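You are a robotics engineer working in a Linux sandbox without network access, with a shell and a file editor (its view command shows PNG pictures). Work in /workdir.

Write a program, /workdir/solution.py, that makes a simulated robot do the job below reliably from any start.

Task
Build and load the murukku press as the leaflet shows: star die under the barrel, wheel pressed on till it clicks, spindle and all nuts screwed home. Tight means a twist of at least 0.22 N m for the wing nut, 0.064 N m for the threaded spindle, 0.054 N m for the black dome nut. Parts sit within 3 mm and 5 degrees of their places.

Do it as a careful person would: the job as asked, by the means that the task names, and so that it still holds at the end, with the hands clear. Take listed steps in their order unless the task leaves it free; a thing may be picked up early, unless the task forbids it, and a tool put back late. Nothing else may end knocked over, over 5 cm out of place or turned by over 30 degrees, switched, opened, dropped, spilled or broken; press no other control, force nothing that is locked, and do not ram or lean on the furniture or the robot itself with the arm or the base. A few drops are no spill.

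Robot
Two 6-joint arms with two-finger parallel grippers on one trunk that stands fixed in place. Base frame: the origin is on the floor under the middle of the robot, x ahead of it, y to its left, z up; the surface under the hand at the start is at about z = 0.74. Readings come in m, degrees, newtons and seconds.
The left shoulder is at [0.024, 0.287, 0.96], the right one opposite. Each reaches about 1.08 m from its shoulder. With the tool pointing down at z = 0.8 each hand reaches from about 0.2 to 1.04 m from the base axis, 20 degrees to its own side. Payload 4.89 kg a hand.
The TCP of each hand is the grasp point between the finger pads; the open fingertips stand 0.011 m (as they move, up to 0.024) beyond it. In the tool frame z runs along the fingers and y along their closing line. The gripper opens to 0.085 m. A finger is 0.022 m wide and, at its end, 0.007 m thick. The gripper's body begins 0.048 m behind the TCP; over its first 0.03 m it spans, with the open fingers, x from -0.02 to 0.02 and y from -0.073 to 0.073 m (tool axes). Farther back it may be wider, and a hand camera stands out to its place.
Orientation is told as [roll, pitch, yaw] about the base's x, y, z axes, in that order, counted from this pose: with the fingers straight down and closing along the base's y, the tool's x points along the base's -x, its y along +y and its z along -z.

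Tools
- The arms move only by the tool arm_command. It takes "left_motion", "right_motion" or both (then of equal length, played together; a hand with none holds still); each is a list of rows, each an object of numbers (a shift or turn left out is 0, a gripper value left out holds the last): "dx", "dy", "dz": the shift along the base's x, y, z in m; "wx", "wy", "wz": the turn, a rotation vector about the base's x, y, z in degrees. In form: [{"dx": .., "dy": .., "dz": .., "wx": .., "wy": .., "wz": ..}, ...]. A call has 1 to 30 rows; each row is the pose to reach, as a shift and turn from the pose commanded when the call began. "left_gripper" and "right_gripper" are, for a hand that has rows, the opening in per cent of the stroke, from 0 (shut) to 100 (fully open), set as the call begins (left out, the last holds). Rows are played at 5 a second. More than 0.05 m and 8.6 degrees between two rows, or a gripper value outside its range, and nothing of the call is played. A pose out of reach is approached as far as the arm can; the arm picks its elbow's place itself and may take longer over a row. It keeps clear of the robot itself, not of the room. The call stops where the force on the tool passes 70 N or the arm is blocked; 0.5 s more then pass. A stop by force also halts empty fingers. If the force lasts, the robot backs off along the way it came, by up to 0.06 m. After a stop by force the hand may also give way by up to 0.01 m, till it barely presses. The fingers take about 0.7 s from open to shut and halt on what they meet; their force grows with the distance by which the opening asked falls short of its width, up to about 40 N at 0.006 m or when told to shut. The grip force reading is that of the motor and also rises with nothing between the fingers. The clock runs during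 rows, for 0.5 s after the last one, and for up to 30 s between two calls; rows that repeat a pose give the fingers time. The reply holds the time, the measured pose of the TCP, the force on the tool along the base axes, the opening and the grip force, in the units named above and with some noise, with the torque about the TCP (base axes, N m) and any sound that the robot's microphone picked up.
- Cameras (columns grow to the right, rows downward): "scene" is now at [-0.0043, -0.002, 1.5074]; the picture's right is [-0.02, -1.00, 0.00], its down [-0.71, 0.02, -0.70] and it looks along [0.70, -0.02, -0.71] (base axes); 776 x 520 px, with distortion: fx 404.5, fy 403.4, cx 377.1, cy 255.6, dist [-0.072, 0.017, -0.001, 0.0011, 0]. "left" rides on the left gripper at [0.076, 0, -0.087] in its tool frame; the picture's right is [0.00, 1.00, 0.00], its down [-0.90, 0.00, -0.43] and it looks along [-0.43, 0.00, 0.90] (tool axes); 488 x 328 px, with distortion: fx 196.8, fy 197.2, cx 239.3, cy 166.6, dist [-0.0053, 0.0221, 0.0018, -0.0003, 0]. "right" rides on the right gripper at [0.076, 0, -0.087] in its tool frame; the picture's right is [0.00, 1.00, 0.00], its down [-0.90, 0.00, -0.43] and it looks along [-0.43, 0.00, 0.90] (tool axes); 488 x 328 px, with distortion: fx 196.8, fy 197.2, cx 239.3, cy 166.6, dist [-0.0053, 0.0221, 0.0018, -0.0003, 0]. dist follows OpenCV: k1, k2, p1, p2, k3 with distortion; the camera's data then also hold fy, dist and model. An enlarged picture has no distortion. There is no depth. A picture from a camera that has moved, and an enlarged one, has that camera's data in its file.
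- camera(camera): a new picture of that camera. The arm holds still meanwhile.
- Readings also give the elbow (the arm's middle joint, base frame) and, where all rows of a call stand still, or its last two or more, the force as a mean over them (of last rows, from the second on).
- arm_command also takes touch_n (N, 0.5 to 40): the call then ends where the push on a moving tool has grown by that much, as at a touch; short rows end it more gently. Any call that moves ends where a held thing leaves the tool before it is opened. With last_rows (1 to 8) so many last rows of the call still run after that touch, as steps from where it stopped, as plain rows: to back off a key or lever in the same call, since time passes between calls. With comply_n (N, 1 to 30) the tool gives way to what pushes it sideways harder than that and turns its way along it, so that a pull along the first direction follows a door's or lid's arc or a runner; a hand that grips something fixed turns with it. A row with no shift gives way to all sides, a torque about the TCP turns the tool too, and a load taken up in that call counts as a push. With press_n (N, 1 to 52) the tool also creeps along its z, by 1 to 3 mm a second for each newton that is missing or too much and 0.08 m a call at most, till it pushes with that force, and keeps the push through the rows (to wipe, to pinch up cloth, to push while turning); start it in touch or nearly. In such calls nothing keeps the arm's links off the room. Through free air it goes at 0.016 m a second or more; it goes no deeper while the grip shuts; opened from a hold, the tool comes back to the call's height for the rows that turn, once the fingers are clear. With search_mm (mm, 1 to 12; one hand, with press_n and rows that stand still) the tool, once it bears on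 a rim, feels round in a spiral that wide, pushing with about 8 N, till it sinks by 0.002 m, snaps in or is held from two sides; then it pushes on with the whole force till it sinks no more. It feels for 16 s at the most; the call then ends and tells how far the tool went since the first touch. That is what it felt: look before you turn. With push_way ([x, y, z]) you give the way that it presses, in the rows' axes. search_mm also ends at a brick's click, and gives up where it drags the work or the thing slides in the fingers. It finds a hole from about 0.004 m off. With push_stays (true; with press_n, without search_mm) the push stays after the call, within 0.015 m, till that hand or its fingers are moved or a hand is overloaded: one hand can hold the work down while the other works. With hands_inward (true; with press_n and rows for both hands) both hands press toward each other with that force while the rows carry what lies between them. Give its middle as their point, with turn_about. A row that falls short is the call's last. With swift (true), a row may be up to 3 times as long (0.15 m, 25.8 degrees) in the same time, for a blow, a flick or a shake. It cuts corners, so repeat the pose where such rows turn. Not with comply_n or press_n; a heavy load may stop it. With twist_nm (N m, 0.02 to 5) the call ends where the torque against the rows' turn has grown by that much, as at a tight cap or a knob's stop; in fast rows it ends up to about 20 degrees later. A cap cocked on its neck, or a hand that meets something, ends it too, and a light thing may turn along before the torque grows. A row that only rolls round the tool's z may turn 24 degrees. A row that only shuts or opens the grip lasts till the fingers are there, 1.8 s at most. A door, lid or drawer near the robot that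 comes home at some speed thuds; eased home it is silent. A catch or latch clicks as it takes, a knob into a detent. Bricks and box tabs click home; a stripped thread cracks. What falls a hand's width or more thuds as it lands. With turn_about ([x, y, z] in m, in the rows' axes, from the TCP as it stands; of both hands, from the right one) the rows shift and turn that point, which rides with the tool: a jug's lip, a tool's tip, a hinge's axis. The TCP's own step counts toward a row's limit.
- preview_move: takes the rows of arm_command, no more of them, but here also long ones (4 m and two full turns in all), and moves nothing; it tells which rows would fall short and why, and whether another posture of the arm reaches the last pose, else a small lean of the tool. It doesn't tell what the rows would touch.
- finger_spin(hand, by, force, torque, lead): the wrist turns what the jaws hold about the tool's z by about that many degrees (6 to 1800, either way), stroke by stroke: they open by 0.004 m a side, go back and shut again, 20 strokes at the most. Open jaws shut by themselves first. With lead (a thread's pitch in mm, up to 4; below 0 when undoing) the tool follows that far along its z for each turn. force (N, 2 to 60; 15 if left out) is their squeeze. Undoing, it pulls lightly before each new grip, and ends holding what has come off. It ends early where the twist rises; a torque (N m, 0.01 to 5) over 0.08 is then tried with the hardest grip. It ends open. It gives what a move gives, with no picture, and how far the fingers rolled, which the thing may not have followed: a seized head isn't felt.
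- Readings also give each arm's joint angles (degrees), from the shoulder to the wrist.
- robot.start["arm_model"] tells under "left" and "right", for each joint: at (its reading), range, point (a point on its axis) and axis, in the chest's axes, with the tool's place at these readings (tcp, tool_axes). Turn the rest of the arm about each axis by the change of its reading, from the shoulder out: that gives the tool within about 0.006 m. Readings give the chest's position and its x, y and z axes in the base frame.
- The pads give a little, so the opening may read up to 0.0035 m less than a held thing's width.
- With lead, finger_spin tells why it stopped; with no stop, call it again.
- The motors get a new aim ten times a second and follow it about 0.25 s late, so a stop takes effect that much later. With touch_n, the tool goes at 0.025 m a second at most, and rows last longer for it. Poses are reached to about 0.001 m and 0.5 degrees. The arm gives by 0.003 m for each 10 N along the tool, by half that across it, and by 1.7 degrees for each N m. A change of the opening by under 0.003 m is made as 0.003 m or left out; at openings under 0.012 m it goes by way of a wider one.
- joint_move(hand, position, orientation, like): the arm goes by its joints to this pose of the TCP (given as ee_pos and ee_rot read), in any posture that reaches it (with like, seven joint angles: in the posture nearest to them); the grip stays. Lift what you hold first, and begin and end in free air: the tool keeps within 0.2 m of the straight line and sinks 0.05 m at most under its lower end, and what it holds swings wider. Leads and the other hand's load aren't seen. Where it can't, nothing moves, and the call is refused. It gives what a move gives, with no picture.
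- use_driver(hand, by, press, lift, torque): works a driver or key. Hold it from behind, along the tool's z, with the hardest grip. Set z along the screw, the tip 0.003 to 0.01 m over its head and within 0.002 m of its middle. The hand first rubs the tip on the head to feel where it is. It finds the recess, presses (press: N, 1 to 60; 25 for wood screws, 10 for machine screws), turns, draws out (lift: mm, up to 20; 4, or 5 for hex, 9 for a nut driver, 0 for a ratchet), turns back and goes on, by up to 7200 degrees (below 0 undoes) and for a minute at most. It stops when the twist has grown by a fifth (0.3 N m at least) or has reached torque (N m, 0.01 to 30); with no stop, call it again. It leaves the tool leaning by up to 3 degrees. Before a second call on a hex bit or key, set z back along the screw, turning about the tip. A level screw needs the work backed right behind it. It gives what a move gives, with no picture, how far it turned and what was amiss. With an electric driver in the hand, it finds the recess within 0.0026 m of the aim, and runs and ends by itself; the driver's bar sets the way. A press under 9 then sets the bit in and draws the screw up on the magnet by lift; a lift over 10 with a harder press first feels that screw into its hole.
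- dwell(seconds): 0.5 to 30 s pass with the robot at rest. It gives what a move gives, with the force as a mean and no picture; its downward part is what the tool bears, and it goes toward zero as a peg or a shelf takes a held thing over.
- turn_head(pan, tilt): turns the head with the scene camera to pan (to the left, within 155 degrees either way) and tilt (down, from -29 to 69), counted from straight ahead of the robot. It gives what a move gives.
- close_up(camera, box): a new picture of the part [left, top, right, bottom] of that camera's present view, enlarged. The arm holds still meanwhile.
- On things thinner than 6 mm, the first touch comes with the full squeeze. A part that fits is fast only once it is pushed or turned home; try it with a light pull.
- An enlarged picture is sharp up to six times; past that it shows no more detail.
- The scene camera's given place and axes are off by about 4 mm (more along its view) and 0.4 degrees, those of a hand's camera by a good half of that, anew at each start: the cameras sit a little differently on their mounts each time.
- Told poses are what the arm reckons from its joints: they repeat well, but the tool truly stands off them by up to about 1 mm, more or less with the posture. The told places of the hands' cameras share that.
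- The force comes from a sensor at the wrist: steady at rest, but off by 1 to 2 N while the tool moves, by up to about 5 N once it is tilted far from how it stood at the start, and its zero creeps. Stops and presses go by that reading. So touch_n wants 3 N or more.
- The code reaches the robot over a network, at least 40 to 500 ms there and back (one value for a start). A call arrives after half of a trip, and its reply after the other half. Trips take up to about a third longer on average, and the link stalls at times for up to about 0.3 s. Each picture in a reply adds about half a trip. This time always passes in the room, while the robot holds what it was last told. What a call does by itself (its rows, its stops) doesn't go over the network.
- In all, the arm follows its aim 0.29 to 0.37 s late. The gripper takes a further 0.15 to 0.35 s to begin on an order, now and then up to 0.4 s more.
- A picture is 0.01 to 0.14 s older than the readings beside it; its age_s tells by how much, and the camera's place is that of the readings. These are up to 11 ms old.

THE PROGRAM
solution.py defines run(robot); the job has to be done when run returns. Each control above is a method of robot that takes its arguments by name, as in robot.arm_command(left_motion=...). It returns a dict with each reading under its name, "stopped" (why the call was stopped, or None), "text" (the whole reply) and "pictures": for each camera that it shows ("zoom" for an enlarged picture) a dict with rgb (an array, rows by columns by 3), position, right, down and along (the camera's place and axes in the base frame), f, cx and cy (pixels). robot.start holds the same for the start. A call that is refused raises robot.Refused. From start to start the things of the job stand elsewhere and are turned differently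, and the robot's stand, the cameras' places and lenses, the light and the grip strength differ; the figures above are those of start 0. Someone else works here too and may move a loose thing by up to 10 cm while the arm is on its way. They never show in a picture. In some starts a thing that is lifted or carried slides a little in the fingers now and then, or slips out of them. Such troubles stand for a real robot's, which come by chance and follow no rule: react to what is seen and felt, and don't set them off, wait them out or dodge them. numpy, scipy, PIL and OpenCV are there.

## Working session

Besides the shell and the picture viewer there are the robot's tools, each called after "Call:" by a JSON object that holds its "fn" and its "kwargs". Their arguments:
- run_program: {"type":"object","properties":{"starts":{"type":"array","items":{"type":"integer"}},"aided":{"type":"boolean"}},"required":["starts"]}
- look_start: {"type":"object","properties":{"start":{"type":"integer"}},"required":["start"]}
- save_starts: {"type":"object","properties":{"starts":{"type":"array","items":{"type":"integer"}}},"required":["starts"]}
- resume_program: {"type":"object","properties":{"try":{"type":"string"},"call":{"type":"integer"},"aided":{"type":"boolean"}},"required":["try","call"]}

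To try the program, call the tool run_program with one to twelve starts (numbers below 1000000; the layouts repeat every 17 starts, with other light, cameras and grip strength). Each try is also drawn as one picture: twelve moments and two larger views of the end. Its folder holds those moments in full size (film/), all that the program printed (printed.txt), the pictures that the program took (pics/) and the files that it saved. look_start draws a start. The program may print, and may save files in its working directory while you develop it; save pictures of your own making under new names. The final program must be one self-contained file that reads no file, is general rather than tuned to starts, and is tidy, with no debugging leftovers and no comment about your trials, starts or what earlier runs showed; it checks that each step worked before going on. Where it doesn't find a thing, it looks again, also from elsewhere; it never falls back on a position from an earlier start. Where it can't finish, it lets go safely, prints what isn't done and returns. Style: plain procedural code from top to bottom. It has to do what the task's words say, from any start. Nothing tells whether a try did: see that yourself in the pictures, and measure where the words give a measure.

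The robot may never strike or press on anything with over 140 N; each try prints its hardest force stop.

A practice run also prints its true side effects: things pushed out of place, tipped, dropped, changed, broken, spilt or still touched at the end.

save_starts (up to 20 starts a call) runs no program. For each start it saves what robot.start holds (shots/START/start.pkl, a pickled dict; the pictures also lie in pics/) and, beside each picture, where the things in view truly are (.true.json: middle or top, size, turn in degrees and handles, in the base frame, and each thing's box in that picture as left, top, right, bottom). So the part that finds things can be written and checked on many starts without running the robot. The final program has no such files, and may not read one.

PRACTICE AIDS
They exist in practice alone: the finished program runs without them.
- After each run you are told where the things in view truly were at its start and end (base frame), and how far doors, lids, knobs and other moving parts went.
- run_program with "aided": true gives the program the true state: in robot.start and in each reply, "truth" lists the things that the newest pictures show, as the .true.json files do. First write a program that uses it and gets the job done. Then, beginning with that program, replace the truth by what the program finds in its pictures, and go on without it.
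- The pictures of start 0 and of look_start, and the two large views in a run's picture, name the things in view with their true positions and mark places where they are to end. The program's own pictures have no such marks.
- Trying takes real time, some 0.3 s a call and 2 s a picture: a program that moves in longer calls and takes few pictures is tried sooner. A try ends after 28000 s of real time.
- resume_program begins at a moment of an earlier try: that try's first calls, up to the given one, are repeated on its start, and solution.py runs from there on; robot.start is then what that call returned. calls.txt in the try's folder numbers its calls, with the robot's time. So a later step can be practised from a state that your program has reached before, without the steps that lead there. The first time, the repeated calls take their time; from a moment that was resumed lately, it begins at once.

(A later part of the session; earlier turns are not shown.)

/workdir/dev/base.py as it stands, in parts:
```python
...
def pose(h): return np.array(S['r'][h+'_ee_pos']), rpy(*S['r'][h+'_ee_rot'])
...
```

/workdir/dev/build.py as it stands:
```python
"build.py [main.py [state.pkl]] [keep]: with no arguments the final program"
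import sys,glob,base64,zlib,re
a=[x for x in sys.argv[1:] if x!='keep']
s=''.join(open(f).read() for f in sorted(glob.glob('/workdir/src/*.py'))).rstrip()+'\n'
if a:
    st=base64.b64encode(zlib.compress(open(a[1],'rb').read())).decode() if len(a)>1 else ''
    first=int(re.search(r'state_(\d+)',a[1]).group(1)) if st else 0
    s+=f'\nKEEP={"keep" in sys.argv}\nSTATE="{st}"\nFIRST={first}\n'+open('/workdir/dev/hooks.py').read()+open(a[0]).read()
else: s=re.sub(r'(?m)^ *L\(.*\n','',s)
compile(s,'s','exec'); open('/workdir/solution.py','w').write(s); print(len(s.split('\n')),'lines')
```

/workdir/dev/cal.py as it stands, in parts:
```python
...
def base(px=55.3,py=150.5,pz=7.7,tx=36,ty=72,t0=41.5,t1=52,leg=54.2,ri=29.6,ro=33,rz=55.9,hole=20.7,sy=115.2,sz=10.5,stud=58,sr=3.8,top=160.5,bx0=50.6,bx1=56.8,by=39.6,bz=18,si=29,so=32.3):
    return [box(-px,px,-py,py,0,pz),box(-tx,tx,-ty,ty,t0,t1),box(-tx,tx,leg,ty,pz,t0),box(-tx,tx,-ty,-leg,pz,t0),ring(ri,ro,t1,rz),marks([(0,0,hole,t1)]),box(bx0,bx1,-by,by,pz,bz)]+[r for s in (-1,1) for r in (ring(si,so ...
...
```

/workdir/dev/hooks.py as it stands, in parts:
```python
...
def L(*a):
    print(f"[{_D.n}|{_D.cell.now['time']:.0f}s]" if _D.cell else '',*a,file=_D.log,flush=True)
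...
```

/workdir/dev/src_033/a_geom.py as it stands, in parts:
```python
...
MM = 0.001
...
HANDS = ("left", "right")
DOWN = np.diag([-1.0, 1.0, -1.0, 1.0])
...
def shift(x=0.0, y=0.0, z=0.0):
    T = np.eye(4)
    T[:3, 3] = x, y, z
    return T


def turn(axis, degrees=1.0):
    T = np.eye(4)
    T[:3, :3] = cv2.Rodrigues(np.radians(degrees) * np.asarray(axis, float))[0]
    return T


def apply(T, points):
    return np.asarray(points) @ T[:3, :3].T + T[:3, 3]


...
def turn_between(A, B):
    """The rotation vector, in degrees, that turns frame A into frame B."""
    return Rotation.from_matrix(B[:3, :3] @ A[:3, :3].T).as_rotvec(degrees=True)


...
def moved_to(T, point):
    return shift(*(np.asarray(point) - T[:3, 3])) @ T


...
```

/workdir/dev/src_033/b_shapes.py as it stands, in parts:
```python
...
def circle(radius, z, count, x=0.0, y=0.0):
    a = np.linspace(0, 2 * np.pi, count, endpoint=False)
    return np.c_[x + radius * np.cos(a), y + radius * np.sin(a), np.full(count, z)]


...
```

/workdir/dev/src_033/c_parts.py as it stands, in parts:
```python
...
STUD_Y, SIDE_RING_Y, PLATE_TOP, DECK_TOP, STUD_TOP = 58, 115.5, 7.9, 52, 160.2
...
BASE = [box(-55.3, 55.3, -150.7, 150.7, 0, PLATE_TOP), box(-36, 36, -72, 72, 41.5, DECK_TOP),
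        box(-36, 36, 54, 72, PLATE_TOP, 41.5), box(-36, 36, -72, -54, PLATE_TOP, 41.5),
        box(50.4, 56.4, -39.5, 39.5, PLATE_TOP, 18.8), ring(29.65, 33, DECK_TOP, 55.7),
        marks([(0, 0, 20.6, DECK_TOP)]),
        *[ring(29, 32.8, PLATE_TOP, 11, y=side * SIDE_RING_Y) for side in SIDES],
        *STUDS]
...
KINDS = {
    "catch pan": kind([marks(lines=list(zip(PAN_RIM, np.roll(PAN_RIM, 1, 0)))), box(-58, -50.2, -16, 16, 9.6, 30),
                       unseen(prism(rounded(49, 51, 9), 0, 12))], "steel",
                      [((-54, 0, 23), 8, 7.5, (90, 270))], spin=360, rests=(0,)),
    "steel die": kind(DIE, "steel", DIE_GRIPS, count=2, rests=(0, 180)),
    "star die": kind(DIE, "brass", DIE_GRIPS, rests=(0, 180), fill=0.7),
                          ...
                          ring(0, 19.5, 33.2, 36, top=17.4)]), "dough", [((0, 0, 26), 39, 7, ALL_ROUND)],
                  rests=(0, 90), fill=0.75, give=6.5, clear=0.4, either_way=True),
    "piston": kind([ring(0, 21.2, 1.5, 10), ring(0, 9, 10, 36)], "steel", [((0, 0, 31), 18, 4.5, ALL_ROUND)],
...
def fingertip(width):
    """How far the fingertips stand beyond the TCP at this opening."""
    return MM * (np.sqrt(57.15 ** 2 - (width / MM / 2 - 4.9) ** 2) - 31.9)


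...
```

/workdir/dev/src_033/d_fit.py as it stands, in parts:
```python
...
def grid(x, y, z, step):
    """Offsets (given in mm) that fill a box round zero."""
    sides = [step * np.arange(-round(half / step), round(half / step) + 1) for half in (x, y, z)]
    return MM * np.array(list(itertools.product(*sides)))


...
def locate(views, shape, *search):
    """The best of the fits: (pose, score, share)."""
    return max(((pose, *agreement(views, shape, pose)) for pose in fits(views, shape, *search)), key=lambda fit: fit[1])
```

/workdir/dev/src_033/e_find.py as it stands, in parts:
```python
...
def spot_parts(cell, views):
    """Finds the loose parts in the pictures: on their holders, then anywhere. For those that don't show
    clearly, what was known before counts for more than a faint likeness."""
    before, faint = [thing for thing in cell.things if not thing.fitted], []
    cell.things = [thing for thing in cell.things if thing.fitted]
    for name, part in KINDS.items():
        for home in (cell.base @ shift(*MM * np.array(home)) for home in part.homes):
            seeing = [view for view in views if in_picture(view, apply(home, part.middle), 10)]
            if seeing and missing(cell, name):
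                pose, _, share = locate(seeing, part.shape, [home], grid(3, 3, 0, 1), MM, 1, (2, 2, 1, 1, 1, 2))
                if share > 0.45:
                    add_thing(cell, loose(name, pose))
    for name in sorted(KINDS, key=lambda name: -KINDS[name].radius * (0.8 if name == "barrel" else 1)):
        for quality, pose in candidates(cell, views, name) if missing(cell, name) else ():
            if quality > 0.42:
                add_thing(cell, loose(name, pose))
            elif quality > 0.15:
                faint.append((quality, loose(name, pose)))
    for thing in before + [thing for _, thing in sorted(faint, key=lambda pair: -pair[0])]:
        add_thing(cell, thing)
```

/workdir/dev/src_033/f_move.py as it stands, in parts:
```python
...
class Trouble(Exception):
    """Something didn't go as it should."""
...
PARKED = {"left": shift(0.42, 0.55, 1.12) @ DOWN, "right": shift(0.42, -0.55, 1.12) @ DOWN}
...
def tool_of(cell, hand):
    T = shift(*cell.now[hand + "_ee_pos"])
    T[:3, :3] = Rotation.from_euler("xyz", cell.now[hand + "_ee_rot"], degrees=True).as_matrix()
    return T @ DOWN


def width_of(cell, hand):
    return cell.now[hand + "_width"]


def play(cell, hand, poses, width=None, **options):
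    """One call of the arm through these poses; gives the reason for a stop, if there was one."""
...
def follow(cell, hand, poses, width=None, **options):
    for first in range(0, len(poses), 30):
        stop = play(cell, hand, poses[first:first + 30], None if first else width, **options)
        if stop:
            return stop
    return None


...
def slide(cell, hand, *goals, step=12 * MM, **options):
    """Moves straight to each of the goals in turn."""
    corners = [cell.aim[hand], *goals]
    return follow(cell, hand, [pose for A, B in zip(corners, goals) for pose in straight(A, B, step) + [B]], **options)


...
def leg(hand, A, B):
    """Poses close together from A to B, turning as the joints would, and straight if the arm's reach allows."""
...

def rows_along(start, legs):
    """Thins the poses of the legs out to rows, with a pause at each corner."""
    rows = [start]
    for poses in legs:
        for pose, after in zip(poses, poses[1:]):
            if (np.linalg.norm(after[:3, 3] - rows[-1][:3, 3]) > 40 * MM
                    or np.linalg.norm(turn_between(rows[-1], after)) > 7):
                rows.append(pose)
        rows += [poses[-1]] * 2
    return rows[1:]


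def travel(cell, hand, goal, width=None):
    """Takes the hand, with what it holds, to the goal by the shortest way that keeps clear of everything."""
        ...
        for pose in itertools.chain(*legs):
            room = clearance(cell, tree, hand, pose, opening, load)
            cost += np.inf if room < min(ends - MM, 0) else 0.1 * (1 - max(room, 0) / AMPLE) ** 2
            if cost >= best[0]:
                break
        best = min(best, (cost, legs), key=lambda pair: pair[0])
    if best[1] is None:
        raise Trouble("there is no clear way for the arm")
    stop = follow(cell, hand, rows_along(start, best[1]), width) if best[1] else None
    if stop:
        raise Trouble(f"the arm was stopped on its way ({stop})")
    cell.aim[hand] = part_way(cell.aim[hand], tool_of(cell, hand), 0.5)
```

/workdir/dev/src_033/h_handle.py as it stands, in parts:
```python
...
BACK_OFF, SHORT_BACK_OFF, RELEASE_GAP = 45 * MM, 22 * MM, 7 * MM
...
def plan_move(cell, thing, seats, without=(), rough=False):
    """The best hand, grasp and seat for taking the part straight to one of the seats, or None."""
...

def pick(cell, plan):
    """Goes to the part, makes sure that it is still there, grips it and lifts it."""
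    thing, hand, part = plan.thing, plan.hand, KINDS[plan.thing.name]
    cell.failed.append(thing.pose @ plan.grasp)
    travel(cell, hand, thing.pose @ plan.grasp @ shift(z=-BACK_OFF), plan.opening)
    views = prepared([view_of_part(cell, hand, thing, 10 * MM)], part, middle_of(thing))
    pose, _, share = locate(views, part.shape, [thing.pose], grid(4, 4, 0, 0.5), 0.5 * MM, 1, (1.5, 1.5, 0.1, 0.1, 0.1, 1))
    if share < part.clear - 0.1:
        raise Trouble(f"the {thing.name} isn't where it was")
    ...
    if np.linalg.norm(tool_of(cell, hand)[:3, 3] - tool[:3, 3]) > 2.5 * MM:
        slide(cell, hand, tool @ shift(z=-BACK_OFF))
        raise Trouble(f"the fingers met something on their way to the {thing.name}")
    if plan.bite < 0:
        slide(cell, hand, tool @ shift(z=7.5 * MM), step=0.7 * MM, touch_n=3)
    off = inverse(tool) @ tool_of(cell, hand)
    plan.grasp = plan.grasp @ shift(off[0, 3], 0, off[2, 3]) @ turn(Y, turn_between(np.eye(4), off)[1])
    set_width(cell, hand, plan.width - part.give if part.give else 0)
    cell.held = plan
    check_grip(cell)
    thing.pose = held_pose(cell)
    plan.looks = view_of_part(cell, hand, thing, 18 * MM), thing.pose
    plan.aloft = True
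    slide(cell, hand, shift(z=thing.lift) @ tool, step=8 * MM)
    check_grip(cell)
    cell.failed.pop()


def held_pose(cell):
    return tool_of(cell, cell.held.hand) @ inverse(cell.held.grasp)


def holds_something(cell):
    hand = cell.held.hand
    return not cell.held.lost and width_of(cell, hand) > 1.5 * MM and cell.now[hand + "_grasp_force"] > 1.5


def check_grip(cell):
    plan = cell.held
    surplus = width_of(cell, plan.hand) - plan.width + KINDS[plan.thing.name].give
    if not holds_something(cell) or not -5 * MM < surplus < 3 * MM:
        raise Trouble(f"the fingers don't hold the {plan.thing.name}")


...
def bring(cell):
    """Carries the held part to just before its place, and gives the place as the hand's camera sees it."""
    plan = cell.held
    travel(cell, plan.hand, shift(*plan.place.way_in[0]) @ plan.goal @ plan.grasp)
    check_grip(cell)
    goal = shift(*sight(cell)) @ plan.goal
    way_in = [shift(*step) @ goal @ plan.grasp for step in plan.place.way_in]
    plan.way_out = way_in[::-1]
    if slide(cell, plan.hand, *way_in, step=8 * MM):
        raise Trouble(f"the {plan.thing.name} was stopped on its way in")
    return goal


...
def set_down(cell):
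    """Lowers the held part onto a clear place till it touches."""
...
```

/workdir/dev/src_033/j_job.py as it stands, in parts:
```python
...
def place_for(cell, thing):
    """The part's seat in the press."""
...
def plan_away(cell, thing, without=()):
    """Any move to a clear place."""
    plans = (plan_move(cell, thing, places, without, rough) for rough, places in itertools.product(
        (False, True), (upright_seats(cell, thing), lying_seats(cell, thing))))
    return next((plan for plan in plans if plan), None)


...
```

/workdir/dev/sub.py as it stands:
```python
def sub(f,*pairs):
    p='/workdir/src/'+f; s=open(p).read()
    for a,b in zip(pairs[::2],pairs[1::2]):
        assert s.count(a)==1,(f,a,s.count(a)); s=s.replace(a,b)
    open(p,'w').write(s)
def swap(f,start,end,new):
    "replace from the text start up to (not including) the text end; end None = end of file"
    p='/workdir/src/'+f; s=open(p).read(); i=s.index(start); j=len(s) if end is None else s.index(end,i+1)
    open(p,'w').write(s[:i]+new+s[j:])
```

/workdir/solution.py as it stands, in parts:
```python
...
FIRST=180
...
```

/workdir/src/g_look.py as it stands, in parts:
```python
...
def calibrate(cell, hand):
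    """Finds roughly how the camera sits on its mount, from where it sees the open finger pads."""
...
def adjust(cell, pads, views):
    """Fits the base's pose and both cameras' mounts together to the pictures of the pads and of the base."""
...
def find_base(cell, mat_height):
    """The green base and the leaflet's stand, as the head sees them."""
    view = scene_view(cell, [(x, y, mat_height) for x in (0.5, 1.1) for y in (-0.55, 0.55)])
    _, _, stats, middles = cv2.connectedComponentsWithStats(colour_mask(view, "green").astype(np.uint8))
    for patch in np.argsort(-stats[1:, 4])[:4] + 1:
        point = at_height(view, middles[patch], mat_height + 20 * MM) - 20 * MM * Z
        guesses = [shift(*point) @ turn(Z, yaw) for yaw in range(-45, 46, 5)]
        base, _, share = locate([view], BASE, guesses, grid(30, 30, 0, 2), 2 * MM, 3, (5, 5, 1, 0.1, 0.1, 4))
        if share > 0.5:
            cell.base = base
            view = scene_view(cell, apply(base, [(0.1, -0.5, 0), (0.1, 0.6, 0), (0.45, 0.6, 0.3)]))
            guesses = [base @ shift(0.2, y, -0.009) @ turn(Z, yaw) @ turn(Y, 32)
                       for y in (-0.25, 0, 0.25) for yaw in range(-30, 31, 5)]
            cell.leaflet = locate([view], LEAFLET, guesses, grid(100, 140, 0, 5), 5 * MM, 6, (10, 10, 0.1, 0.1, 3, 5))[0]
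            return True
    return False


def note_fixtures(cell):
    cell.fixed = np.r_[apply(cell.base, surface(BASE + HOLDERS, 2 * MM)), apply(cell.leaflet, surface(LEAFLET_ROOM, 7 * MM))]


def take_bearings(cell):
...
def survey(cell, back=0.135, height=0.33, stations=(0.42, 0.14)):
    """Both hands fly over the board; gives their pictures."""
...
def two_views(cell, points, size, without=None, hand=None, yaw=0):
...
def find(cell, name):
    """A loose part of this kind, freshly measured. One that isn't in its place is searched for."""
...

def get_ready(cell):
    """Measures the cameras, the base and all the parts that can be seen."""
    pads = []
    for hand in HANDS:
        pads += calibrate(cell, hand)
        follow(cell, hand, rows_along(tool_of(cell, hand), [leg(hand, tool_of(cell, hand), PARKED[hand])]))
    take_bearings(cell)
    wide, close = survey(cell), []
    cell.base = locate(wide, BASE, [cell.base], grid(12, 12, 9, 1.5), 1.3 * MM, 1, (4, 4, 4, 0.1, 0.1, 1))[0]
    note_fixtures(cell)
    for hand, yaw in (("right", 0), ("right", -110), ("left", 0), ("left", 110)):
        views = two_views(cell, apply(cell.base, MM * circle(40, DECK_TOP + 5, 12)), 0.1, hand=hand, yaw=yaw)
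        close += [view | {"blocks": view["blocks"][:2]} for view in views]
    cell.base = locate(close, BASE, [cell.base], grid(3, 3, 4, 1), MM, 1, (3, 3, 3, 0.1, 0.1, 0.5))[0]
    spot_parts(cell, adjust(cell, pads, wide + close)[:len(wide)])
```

```bash
cd /workdir; cat > dev/m4.py <<'EOF'
W=36.5
def dev_main(cell):
    h='left'; cell.aim[h]=tool_of(cell,h); rng=np.random.default_rng(1)
    def go(w,rows=1):
        play(cell,h,[cell.aim[h]]*rows,w*MM); return f"{width_of(cell,h)/MM:.1f}/{cell.now[h+'_grasp_force']}"+('!' if cell.now['stopped'] else '')
    p=cell.base[:3,3]+cell.base[:3,:3]@(MM*np.array([-199.6,224.3,26])); U=rng.uniform
    for label,n,cfg in [('yaw',25,lambda:(U(-20,20),0,0,0)),('y',25,lambda:(U(-20,20),0,0,U(-2,2))),
                        ('tilt',25,lambda:(U(-20,20),U(-20,8),U(-3,3),U(-1,1)))]:
        out=[]
        for i in range(n):
            yaw,tilt,aside,y=cfg(); go(53)
            slide(cell,h,shift(*p)@turn(Z,yaw-15)@turn(Y,tilt)@DOWN@shift(aside*MM,y*MM,7*MM-fingertip(39*MM)))
            r=go(W); out.append(r)
        print(label,*out)
    go(53); T=shift(*p)@turn(Z,-15)@DOWN@shift(0,0,7*MM-fingertip(39*MM)); slide(cell,h,T); print(go(W))
    def F(): play(cell,h,[cell.aim[h]]*6); return cell.now[h+'_force'][2],width_of(cell,h),cell.now[h+'_grasp_force']
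    print(slide(cell,h,shift(z=0.035)@T,step=8*MM),F())
    print(slide(cell,h,shift(z=0.15)@T,shift(-0.1,0.2,0.15)@T@turn(Y,40),shift(z=0.15)@T,shift(z=0.035)@T,step=40*MM),F())
    slide(cell,h,T,step=4*MM); print(F()); go(53); slide(cell,h,shift(z=0.035)@T); print(F())
EOF
python3 dev/build.py dev/m4.py runs/033_start21/state_0180*
```

```text
2073 lines
```

Call:
{"fn": "resume_program", "kwargs": {"try": "033_start21", "call": 187}}

```text
start 21: the program ran to its end; ended at 815 s after 237 calls; force stops 0; side effects: none; picture: runs/038_start21/film.png
truly, at the start (base frame, m): catch pan middle [0.719, 0.428, 0.767], turned -81.0 degrees; brass star die middle [0.922, 0.29, 0.758], turned 3.0 degrees; spare steel die middle [0.729, 0.138, 0.758], turned 18.0 degrees; spare steel die middle [0.655, -0.194, 0.758], turned -131.0 degrees; brass barrel middle [0.864, 0.419, 0.783], turned 50.0 degrees; dough log middle [0.726, 0.047, 0.77], turned -68.0 degrees; piston middle [0.984, 0.005, 0.764], turned -25.0 degrees; green bridge bar middle [0.815, 0.295, 0.773], turned -90.0 degrees; pillar sleeve middle [0.915, -0.21, 0.794], turned -90.0 degrees; thick washer middle [0.835, -0.21, 0.763], turned -90.0 degrees; pillar sleeve middle [0.915, -0.265, 0.794], turned -90.0 degrees; thick washer middle [0.835, -0.265, 0.763], turned -90.0 degrees; wing nut middle [0.665, 0.053, 0.76], turned -152.0 degrees; wing nut middle [0.677, -0.046, 0.76], turned 133.0 degrees; threaded spindle middle [0.743, -0.191, 0.765], turned 138.0 degrees; red hand wheel middle [0.757, -0.332, 0.761], turned 147.0 degrees
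truly, at the end (base frame, m): catch pan middle [0.851, 0.001, 0.775], turned -89.0 degrees; brass star die middle [0.855, 0.0, 0.81], turned 2.0 degrees; spare steel die middle [0.855, 0.116, 0.766], turned 89.0 degrees; spare steel die middle [0.855, -0.116, 0.766], turned -98.0 degrees; brass barrel middle [0.855, 0.0, 0.838], turned 51.0 degrees; dough log middle [0.656, 0.224, 0.77], turned -72.0 degrees; green bridge bar middle [0.815, 0.295, 0.773], turned -90.0 degrees; pillar sleeve middle [0.915, -0.21, 0.794], turned -90.0 degrees; thick washer middle [0.835, -0.21, 0.763], turned -90.0 degrees; pillar sleeve middle [0.915, -0.265, 0.794], turned -90.0 degrees; thick washer middle [0.835, -0.265, 0.763], turned -90.0 degrees; wing nut middle [0.665, 0.053, 0.76], turned -152.0 degrees; wing nut middle [0.677, -0.046, 0.76], turned 133.0 degrees; threaded spindle middle [0.742, -0.192, 0.765], turned -135.0 degrees; red hand wheel middle [0.757, -0.332, 0.761], turned 147.0 degrees; black dome nut middle [0.919, -0.426, 0.76], turned 177.0 degrees
yaw 36.4/0.8 36.8/1.2 35.6/2.0 35.6/1.3 36.0/1.4 36.4/1.5 36.0/1.0 36.4/1.4 36.4/1.4 35.6/1.6 41.6/2.6! 36.4/0.7 36.0/1.5 36.0/1.8 36.0/1.7 36.4/1.4 36.8/1.4 36.0/1.7 36.4/1.7 36.8/1.2 36.0/1.1 36.4/1.4 35.6/1.8 35.6/2.0 35.6/1.5
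y 36.0/1.2 36.4/2.1 35.6/1.5 36.0/1.3 36.4/1.4 36.0/0.5 36.4/1.4 36.4/1.6 35.2/1.3 36.8/0.8 35.6/1.9 36.0/1.4 36.0/0.0! 36.4/0.3 36.8/0.9 36.8/0.6 36.0/0.5 36.4/0.3 36.8/0.6 36.8/0.4 36.0/0.9 36.4/0.9 36.8/0.5 36.8/0.6 36.8/0.0
tilt 36.4/0.9 36.4/0.8 36.4/0.5 36.4/0.1! 36.4/0.8 36.4/0.0 36.8/0.7 36.8/0.3 36.8/0.9 36.4/0.9 36.4/0.7 36.4/0.0 36.4/0.6 36.8/0.5 36.8/0.2 36.0/0.4 36.0/0.0 36.4/0.7 36.4/0.0 36.4/0.6 36.4/0.9 36.8/0.3 36.8/0.2 36.8/0.1 36.0/0.5
36.0/0.1
None (-1.6, 0.036, 0.0)
None (-0.5, 0.036, 0.1)
(-0.6, 0.036, 0.3)
(-2.4, 0.052, 0.1)
```

```bash
cd /workdir; cat > dev/m4.py <<'EOF'
W=35.5
def dev_main(cell):
    h='left'; cell.aim[h]=tool_of(cell,h); rng=np.random.default_rng(2)
    def go(w,rows=1):
        play(cell,h,[cell.aim[h]]*rows,w*MM); return f"{width_of(cell,h)/MM:.1f}/{cell.now[h+'_grasp_force']}"+('!' if cell.now['stopped'] else '')
    def F(): play(cell,h,[cell.aim[h]]*6); return f"{width_of(cell,h)/MM:.1f}/{cell.now[h+'_grasp_force']}"
    p=cell.base[:3,3]+cell.base[:3,:3]@(MM*np.array([-199.6,224.3,26])); U=rng.uniform
    T=shift(*p)@turn(Z,-15)@DOWN@shift(0,0,7*MM-fingertip(39*MM)); slide(cell,h,T)
    for w in (37.5,37,36.5):
        go(45); print(w,go(w),F(),F(),F(),end=' ')
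        print(slide(cell,h,shift(z=0.035)@T,step=8*MM),F(),end=' ')
        if cell.now[h+'_grasp_force']>0.25: print(slide(cell,h,shift(z=0.15)@T,shift(-0.1,0.2,0.15)@T@turn(Y,60),shift(z=0.15)@T,shift(z=0.035)@T,step=40*MM),F())
        else: go(53)
        slide(cell,h,T,step=4*MM)
    out=[]
    for i in range(70):
        go(45); slide(cell,h,shift(*p)@turn(Z,U(-20,20)-15)@DOWN@shift(0,U(-1.5,1.5)*MM,7*MM-fingertip(39*MM)))
        r=go(W); out.append(r)
        if cell.now[h+'_grasp_force']<0.5: break
    print(*out); print(F(),F()); go(53); slide(cell,h,shift(z=0.035)@T)
EOF
python3 dev/build.py dev/m4.py runs/033_start21/state_0180*
```

```text
2074 lines
```

Call:
{"fn": "resume_program", "kwargs": {"try": "033_start21", "call": 187}}

```text
start 21: the program ran to its end; ended at 515 s after 36 calls; force stops 0; side effects: murukku dough on the floor; picture: runs/039_start21/film.png
truly, at the start (base frame, m): catch pan middle [0.719, 0.428, 0.767], turned -81.0 degrees; brass star die middle [0.922, 0.29, 0.758], turned 3.0 degrees; spare steel die middle [0.729, 0.138, 0.758], turned 18.0 degrees; spare steel die middle [0.655, -0.194, 0.758], turned -131.0 degrees; brass barrel middle [0.864, 0.419, 0.783], turned 50.0 degrees; dough log middle [0.726, 0.047, 0.77], turned -68.0 degrees; piston middle [0.984, 0.005, 0.764], turned -25.0 degrees; green bridge bar middle [0.815, 0.295, 0.773], turned -90.0 degrees; pillar sleeve middle [0.915, -0.21, 0.794], turned -90.0 degrees; thick washer middle [0.835, -0.21, 0.763], turned -90.0 degrees; pillar sleeve middle [0.915, -0.265, 0.794], turned -90.0 degrees; thick washer middle [0.835, -0.265, 0.763], turned -90.0 degrees; wing nut middle [0.665, 0.053, 0.76], turned -152.0 degrees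; wing nut middle [0.677, -0.046, 0.76], turned 133.0 degrees; threaded spindle middle [0.743, -0.191, 0.765], turned 138.0 degrees; red hand wheel middle [0.757, -0.332, 0.761], turned 147.0 degrees
truly, at the end (base frame, m): catch pan middle [0.851, 0.001, 0.775], turned -89.0 degrees; brass star die middle [0.855, 0.0, 0.81], turned 2.0 degrees; spare steel die middle [0.855, 0.116, 0.766], turned 89.0 degrees; spare steel die middle [0.855, -0.116, 0.766], turned -98.0 degrees; brass barrel middle [0.855, 0.0, 0.838], turned 51.0 degrees; dough log middle [0.686, 0.395, 0.019], turned -139.0 degrees; green bridge bar middle [0.815, 0.295, 0.773], turned -90.0 degrees; pillar sleeve middle [0.915, -0.21, 0.794], turned -90.0 degrees; thick washer middle [0.835, -0.21, 0.763], turned -90.0 degrees; pillar sleeve middle [0.915, -0.265, 0.794], turned -90.0 degrees; thick washer middle [0.835, -0.265, 0.763], turned -90.0 degrees; wing nut middle [0.665, 0.053, 0.76], turned -152.0 degrees; wing nut middle [0.677, -0.046, 0.76], turned 133.0 degrees; threaded spindle middle [0.742, -0.193, 0.765], turned -137.0 degrees; red hand wheel middle [0.757, -0.332, 0.761], turned 147.0 degrees; black dome nut middle [0.919, -0.426, 0.76], turned 177.0 degrees
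37.5 37.2/0.6 37.2/0.7 37.2/0.8 37.2/0.4 None 37.2/1.2 None 36.8/0.0
37 36.8/0.1 36.8/0.1 36.8/0.1 36.8/0.1 None 36.8/0.1 36.5 36.0/0.0 36.0/0.0 36.0/0.1 36.0/0.0 None 36.0/0.1 34.8/0.0
34.8/0.0 34.8/0.0
```

```bash
cd /workdir; cat > dev/m4.py <<'EOF'
W=32.5
def dev_main(cell):
    rng=np.random.default_rng(2); d=find(cell,'dough'); plan=plan_move(cell,d,[place_for(cell,d)]); h=plan.hand
    def go(w,rows=1):
        play(cell,h,[cell.aim[h]]*rows,w*MM); return f"{width_of(cell,h)/MM:.1f}/{cell.now[h+'_grasp_force']}"+('!' if cell.now['stopped'] else '')
    T=d.pose@plan.grasp; travel(cell,h,T@shift(z=-BACK_OFF),53*MM); U=rng.uniform; out=[]
    for i in range(70):
        slide(cell,h,T@turn(Z,U(-20,20))@shift(0,U(-1.5,1.5)*MM,U(-1,1)*MM))
        r=go(W); out.append(r)
        if cell.now[h+'_grasp_force']<1: break
        go(53)
    print(h,*out); go(53); slide(cell,h,shift(z=0.035)@T)
EOF
ls runs/033_start23/state*barrel*; python3 dev/build.py dev/m4.py runs/033_start23/state*barrel*
```

```text
runs/033_start23/state_0148_barrel.pkl
2066 lines
```

Call:
{"fn": "resume_program", "kwargs": {"try": "033_start23", "call": 148}}

```text
start 23: the program ran to its end; ended at 707 s after 217 calls; force stops 0; side effects: none; picture: runs/040_start23/film.png
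truly, at the start (base frame, m): catch pan middle [0.714, 0.34, 0.767], turned 113.0 degrees; brass star die middle [0.946, 0.16, 0.758], turned 89.0 degrees; spare steel die middle [0.651, -0.05, 0.758], turned -137.0 degrees; spare steel die middle [0.706, -0.478, 0.758], turned -96.0 degrees; brass barrel middle [0.938, 0.376, 0.783], turned 34.0 degrees; dough log middle [0.877, 0.259, 0.77], turned 89.0 degrees; piston middle [0.873, 0.152, 0.77], turned -7.0 degrees; green bridge bar middle [0.815, 0.245, 0.773], turned -90.0 degrees; pillar sleeve middle [0.915, -0.26, 0.794], turned -90.0 degrees; thick washer middle [0.835, -0.26, 0.763], turned -90.0 degrees; pillar sleeve middle [0.915, -0.315, 0.794], turned -90.0 degrees; thick washer middle [0.835, -0.315, 0.763], turned -90.0 degrees; wing nut middle [0.749, -0.006, 0.76], turned -43.0 degrees; wing nut middle [0.69, -0.17, 0.76], turned 172.0 degrees; threaded spindle middle [0.949, -0.459, 0.763], turned 101.0 degrees; red hand wheel middle [0.694, -0.36, 0.761], turned -100.0 degrees
truly, at the end (base frame, m): catch pan middle [0.851, -0.05, 0.775], turned -89.0 degrees; brass star die middle [0.855, -0.05, 0.81], turned 74.0 degrees; spare steel die middle [0.855, 0.066, 0.766], turned -90.0 degrees; spare steel die middle [0.855, -0.166, 0.766], turned -98.0 degrees; brass barrel middle [0.855, -0.05, 0.838], turned 35.0 degrees; dough log middle [0.88, 0.258, 0.77], turned 85.0 degrees; piston middle [0.873, 0.152, 0.77], turned -7.0 degrees; green bridge bar middle [0.815, 0.245, 0.773], turned -90.0 degrees; pillar sleeve middle [0.915, -0.26, 0.794], turned -90.0 degrees; thick washer middle [0.835, -0.26, 0.763], turned -90.0 degrees; pillar sleeve middle [0.915, -0.315, 0.794], turned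 -90.0 degrees; thick washer middle [0.835, -0.315, 0.763], turned -90.0 degrees; wing nut middle [0.75, -0.006, 0.76], turned -43.0 degrees; wing nut middle [0.69, -0.17, 0.76], turned 172.0 degrees; threaded spindle middle [0.949, -0.459, 0.763], turned 101.0 degrees; red hand wheel middle [0.694, -0.36, 0.761], turned -100.0 degrees
left 33.7/3.5 33.3/3.3 33.3/4.1 33.7/3.3! 33.7/3.6 33.3/3.7 33.7/3.6 33.3/2.8 33.3/3.6 33.3/3.5 34.0/3.6! 33.7/3.4 33.3/3.4 33.3/3.6 32.6/8.9 33.7/3.7 33.7/3.8 33.3/3.0 33.3/3.8 33.7/3.4 33.7/3.7 33.3/3.8 33.3/3.3 33.7/3.4 33.3/3.7 33.3/3.7 33.3/3.4 33.7/3.9 33.7/3.5 33.7/4.0 33.7/3.7 33.3/3.9 33.7/3.4! 33.7/3.1 33.3/3.2 34.0/3.7! 33.7/2.8 33.3/3.6 33.7/3.9 33.3/3.8 34.0/3.4! 33.7/3.6 33.7/3.0 33.3/3.6 33.7/3.9 33.7/2.9! 33.3/3.8 33.3/3.4 34.0/3.2! 33.7/3.1 33.7/3.6 33.7/3.7 33.3/3.5 34.0/3.5! 33.7/3.3 33.7/4.4 33.7/3.8 33.3/3.7 33.3/3.7 33.7/3.7 33.7/3.4 33.7/3.7 33.7/3.7 33.3/3.5 33.7/3.4! 33.3/3.5 33.7/3.5 33.3/3.5 33.3/3.6 34.0/3.7!
```

```bash
cd /workdir; cat > dev/m4.py <<'EOF'
W=32.5
def dev_main(cell):
    global HANDS
    rng=np.random.default_rng(2); d=find(cell,'dough')
    if FIRST>100:
        plan=plan_away(cell,d); pick(cell,plan); set_down(cell); d=find(cell,'dough')
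    h='left'
    def go(w,rows=1):
        play(cell,h,[cell.aim[h]]*rows,w*MM); return f"{width_of(cell,h)/MM:.1f}/{cell.now[h+'_grasp_force']}"+('!' if cell.now['stopped'] else '')
    T=moved_to(turn(Z,-15)@DOWN,d.pose[:3,3]+42.4*MM*Z); travel(cell,h,T@shift(z=-BACK_OFF),53*MM); U=rng.uniform; out=[]; op=[]
    for i in range(30):
        slide(cell,h,T@turn(Z,U(-20,20))@shift(0,U(-1.5,1.5)*MM,U(-1,1)*MM))
        r=go(W); out.append(r)
        if cell.now[h+'_grasp_force']<1: break
        op.append(go(53)[:4])
    print(h,*out); print(*op[:12]); go(53); slide(cell,h,shift(z=0.035)@T)
EOF
python3 dev/build.py dev/m4.py runs/033_start21/state*ready*
```

```text
2070 lines
```

Call:
{"fn": "resume_program", "kwargs": {"try": "033_start21", "call": 40}}

```text
start 21: the program ran to its end; ended at 130 s after 42 calls; force stops 0; side effects: murukku dough broken; picture: runs/041_start21/film.png
truly, at the start (base frame, m): catch pan middle [0.719, 0.428, 0.767], turned -81.0 degrees; brass star die middle [0.922, 0.29, 0.758], turned 3.0 degrees; spare steel die middle [0.729, 0.138, 0.758], turned 18.0 degrees; spare steel die middle [0.655, -0.194, 0.758], turned -131.0 degrees; brass barrel middle [0.864, 0.419, 0.783], turned 50.0 degrees; dough log middle [0.726, 0.047, 0.77], turned -68.0 degrees; piston middle [0.984, 0.005, 0.764], turned -25.0 degrees; green bridge bar middle [0.815, 0.295, 0.773], turned -90.0 degrees; pillar sleeve middle [0.915, -0.21, 0.794], turned -90.0 degrees; thick washer middle [0.835, -0.21, 0.763], turned -90.0 degrees; pillar sleeve middle [0.915, -0.265, 0.794], turned -90.0 degrees; thick washer middle [0.835, -0.265, 0.763], turned -90.0 degrees; wing nut middle [0.665, 0.053, 0.76], turned -152.0 degrees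; wing nut middle [0.677, -0.046, 0.76], turned 133.0 degrees; threaded spindle middle [0.743, -0.191, 0.765], turned 138.0 degrees; red hand wheel middle [0.757, -0.332, 0.761], turned 147.0 degrees
truly, at the end (base frame, m): catch pan middle [0.719, 0.428, 0.767], turned -81.0 degrees; brass star die middle [0.922, 0.29, 0.758], turned 3.0 degrees; spare steel die middle [0.729, 0.138, 0.758], turned 18.0 degrees; spare steel die middle [0.655, -0.194, 0.758], turned -131.0 degrees; brass barrel middle [0.864, 0.419, 0.783], turned 50.0 degrees; dough log middle [0.726, 0.048, 0.77], turned -69.0 degrees; piston middle [0.984, 0.005, 0.764], turned -25.0 degrees; green bridge bar middle [0.815, 0.295, 0.773], turned -90.0 degrees; pillar sleeve middle [0.915, -0.21, 0.794], turned -90.0 degrees; thick washer middle [0.835, -0.21, 0.763], turned -90.0 degrees; pillar sleeve middle [0.915, -0.265, 0.794], turned -90.0 degrees; thick washer middle [0.835, -0.265, 0.763], turned -90.0 degrees; wing nut middle [0.665, 0.053, 0.76], turned -152.0 degrees; wing nut middle [0.677, -0.046, 0.76], turned 133.0 degrees; threaded spindle middle [0.742, -0.193, 0.765], turned -137.0 degrees; red hand wheel middle [0.757, -0.332, 0.761], turned 147.0 degrees
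left 33.6/3.5 34.0/4.6 32.0/6.0 33.6/3.6 33.6/2.6 33.6/3.4 33.6/3.5 33.6/2.9 33.6/3.3 33.6/3.1 34.0/3.4 33.2/0.3!
52.4 52.8 52.4 52.4 52.4 52.4 52.4 52.4 52.4 52.4 52.4
```

```bash
cd /workdir; python3 dev/build.py dev/m4.py runs/033_start23/state*barrel*
```

```text
2070 lines
```

Call:
{"fn": "resume_program", "kwargs": {"try": "033_start23", "call": 148}}

```text
start 23: the program ran to its end; ended at 479 s after 80 calls; force stops 0; side effects: none; picture: runs/042_start23/film.png
truly, at the start (base frame, m): catch pan middle [0.714, 0.34, 0.767], turned 113.0 degrees; brass star die middle [0.946, 0.16, 0.758], turned 89.0 degrees; spare steel die middle [0.651, -0.05, 0.758], turned -137.0 degrees; spare steel die middle [0.706, -0.478, 0.758], turned -96.0 degrees; brass barrel middle [0.938, 0.376, 0.783], turned 34.0 degrees; dough log middle [0.877, 0.259, 0.77], turned 89.0 degrees; piston middle [0.873, 0.152, 0.77], turned -7.0 degrees; green bridge bar middle [0.815, 0.245, 0.773], turned -90.0 degrees; pillar sleeve middle [0.915, -0.26, 0.794], turned -90.0 degrees; thick washer middle [0.835, -0.26, 0.763], turned -90.0 degrees; pillar sleeve middle [0.915, -0.315, 0.794], turned -90.0 degrees; thick washer middle [0.835, -0.315, 0.763], turned -90.0 degrees; wing nut middle [0.749, -0.006, 0.76], turned -43.0 degrees; wing nut middle [0.69, -0.17, 0.76], turned 172.0 degrees; threaded spindle middle [0.949, -0.459, 0.763], turned 101.0 degrees; red hand wheel middle [0.694, -0.36, 0.761], turned -100.0 degrees
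truly, at the end (base frame, m): catch pan middle [0.851, -0.05, 0.775], turned -89.0 degrees; brass star die middle [0.855, -0.05, 0.81], turned 74.0 degrees; spare steel die middle [0.855, 0.066, 0.766], turned -90.0 degrees; spare steel die middle [0.855, -0.166, 0.766], turned -98.0 degrees; brass barrel middle [0.855, -0.05, 0.838], turned 35.0 degrees; dough log middle [0.714, 0.266, 0.77], turned 89.0 degrees; piston middle [0.873, 0.152, 0.77], turned -7.0 degrees; green bridge bar middle [0.815, 0.245, 0.773], turned -90.0 degrees; pillar sleeve middle [0.915, -0.26, 0.794], turned -90.0 degrees; thick washer middle [0.835, -0.26, 0.763], turned -90.0 degrees; pillar sleeve middle [0.915, -0.315, 0.794], turned -90.0 degrees; thick washer middle [0.835, -0.315, 0.763], turned -90.0 degrees; wing nut middle [0.75, -0.006, 0.76], turned -43.0 degrees; wing nut middle [0.69, -0.17, 0.76], turned 172.0 degrees; threaded spindle middle [0.949, -0.459, 0.763], turned 101.0 degrees; red hand wheel middle [0.694, -0.36, 0.761], turned -100.0 degrees
left 33.3/3.5 33.3/3.4 33.7/3.1! 33.7/3.5 33.3/3.0 33.7/2.4 33.3/2.6 33.3/3.9 33.3/3.9 33.7/3.0! 33.7/3.7 33.3/4.2 33.3/4.2 33.3/3.8 33.7/3.1 33.7/3.7 33.7/3.9 33.3/3.6 32.6/1.0 35.2/0.0!
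52.9 52.9 52.5 52.2 52.9 52.5 52.2 52.9 52.9 52.5 52.2 52.2
```

```bash
cd /workdir; cat > /tmp/e.py <<'EOF'
exec(open('/workdir/dev/sub.py').read())
sub('c_parts.py','give=6.5, clear=0.4,','give=4, clear=0.35,')
sub('h_handle.py','''cell.now[hand + "_grasp_force"] > 1.5''','''cell.now[hand + "_grasp_force"] > 0.35''',
'''    cell.held = plan
    check_grip(cell)
    thing.pose = held_pose(cell)
''','''    cell.held = plan
    check_grip(cell)
    if part.give and mean_squeeze(cell, hand) < 1:
        raise Trouble(f"the grip on the {thing.name} is too slack")
    thing.pose = held_pose(cell)
''',
'''def pick(cell, plan):''','''def mean_squeeze(cell, hand):
    L('squeeze', [cell.robot.dwell(seconds=0.5)[hand + "_grasp_force"] for _ in range(3)])
    return np.mean([cell.robot.dwell(seconds=0.5)[hand + "_grasp_force"] for _ in range(6)])


def pick(cell, plan):''',
'''    if slide(cell, plan.hand, *way_in, step=8 * MM):
''','''    if slide(cell, plan.hand, *way_in, step=8 * MM, touch_n=12):
''')
sub('f_move.py','''def rows_along(start, legs):''','''def rows_along(start, legs, pace=1.0):''',
'''> 40 * MM
                    or np.linalg.norm(turn_between(rows[-1], after)) > 7):''','''> 40 * MM * pace
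                    or np.linalg.norm(turn_between(rows[-1], after)) > 7 * pace):''',
'''    stop = follow(cell, hand, rows_along(start, best[1]), width) if best[1] else None
''','''    pace = 0.5 if held and KINDS[held.thing.name].give else 1
    stop = follow(cell, hand, rows_along(start, best[1], pace), width) if best[1] else None
''')
sub('g_look.py','''        if share > 0.5:
            cell.base = base''','''        if share > 0.45:
            cell.base = base''')
swap('g_look.py','def get_ready(cell):',None,'''def measure_base(cell, views, offsets, grain):
    """Corrects the base's pose; the leaflet's, which shares its error, goes with it."""
    base, _, share = locate(views, BASE, [cell.base], offsets, grain, 1, (4, 4, 4, 0.1, 0.1, 1))
    if share < 0.36:
        raise Trouble("the base of the press doesn't show clearly")
    cell.base, cell.leaflet = base, shift(*(base - cell.base)[:3, 3]) @ cell.leaflet
    note_fixtures(cell)


def get_ready(cell):
    """Measures the cameras, the base and all the parts that can be seen."""
    pads = []
    for hand in HANDS:
        pads += calibrate(cell, hand)
        follow(cell, hand, rows_along(tool_of(cell, hand), [leg(hand, tool_of(cell, hand), PARKED[hand])]))
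    take_bearings(cell)
    wide, close = survey(cell), []
    measure_base(cell, wide, grid(54, 42, 9, 1.5), 1.3 * MM)
    for hand, yaw in (("right", 0), ("right", -110), ("left", 0), ("left", 110)):
        views = two_views(cell, apply(cell.base, MM * circle(40, DECK_TOP + 5, 12)), 0.1, hand=hand, yaw=yaw)
        close += [view | {"blocks": view["blocks"][:2]} for view in views]
    measure_base(cell, close, grid(6, 6, 7, 1), MM)
    spot_parts(cell, adjust(cell, pads, wide + close)[:len(wide)])

''')
EOF
python3 /tmp/e.py
W=150 dev/lg 033_start19 | grep -E '=====|FAILED|TROUBLE|press |setdown' | cut -c1-130; for s in 20 23 27; do W=150 dev/lg 033_start$s | grep -E 'FAILED|TROUBLE|press '; done; grep -c CRASH runs/033*/log.txt
```

```text
[40|68s] ===== catch pan
[65|157s] ===== steel die
[85|200s] ===== steel die
[106|247s] ===== star die
[127|298s] ===== barrel
[137|319s] TROUBLE the fingers don't hold the barrel 
[173|403s] ===== dough
[177|410s] setdown plan dough left 2.87 [ 16.9 445.1 18.8] tilt 135.0 dir 88 yaw 88 -> [-145.8 85. 37.6] tilt 135.0 dir -60 yaw 12
[209|491s] ===== piston
[230|532s] ===== sleeve
[251|574s] ===== sleeve
[272|619s] ===== bridge
[294|669s] ===== washer
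[316|714s] ===== washer
[337|752s] ===== wing nut
[341|758s] setdown plan wing nut right 3.71 [-182.4 -183.8 21.9] tilt 120.8 dir 146 yaw 146 -> [-168. -75. 30.1] tilt 150.0 dir -0
[415|964s] ===== wing nut
[420|975s] setdown plan wing nut right 4.62 [ 113.8 -234.8 26.6] tilt 155.6 dir -118 yaw -119 -> [-147.7 96.5 27.7] tilt 155.1 dir
[434|1015s] setdown plan wing nut left 4.27 [-154.3 101.9 22.5] tilt 124.1 dir -39 yaw -39 -> [-152.4 262.9 28.9] tilt 145.0 dir 3
[456|1080s] TROUBLE the arm was stopped on its way (stopped in row 28 (left hand): the held thing left the tool; the commanded pos
[475|1118s] setdown plan wing nut left 1.15 [-73.6 81.3 34.2] tilt 175.1 dir -38 yaw 144 -> [-141.4 -29.2 34.6] tilt 175.0 dir -30
[498|1177s] TROUBLE the arm was stopped on its way (stopped in row 6 (right hand): the held thing left the tool; the commanded pos
[574|1375s] ===== spindle
[578|1381s] setdown plan spindle right 2.85 [ 27.3 -226.7 32.2] tilt 162.3 dir -94 yaw -93 -> [-187.4 224.6 32.2] tilt 162.1 dir -
[631|1562s] ===== wheel
[642|1591s] TROUBLE the fingers don't hold the wheel 
[669|1645s] TROUBLE the arm was stopped on its way (stopped in row 14 (right hand): the held thing left the tool; the commanded po
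[689|1678s] setdown plan wheel right 7.73 [ -32.2 -240.5 22.5] tilt 117.8 dir 144 yaw 162 -> [-168.9 -105. 34.7] tilt 125.1 dir -0
[707|1755s] setdown plan wheel right 7.07 [-171. -106.6 22.8] tilt 119.9 dir 166 yaw 166 -> [-184.4 -105. 41.5] tilt 130.1 dir -0 
[743|1889s] ===== dome nut
[748|1900s] setdown plan dome nut right 7.75 [ 61.7 -494.3 11.3] tilt 120.0 dir 75 yaw 75 -> [-188.2 -380.2 30. ] tilt 149.9 dir -
[764|1965s] setdown plan dome nut right 4.32 [-214.3 -398.9 25.2] tilt 130.1 dir 43 yaw -140 -> [ -81.7 -371.4 25.9] tilt 140.0 di
[323|786s] TROUBLE the fingers met something on their way to the wing nut 
[115|254s] TROUBLE the fingers don't hold the star die 
[423|952s] TROUBLE the fingers don't hold the wing nut 
runs/033_start17/log.txt:0
runs/033_start19/log.txt:0
runs/033_start20/log.txt:0
runs/033_start21/log.txt:0
runs/033_start23/log.txt:0
runs/033_start27/log.txt:0
```

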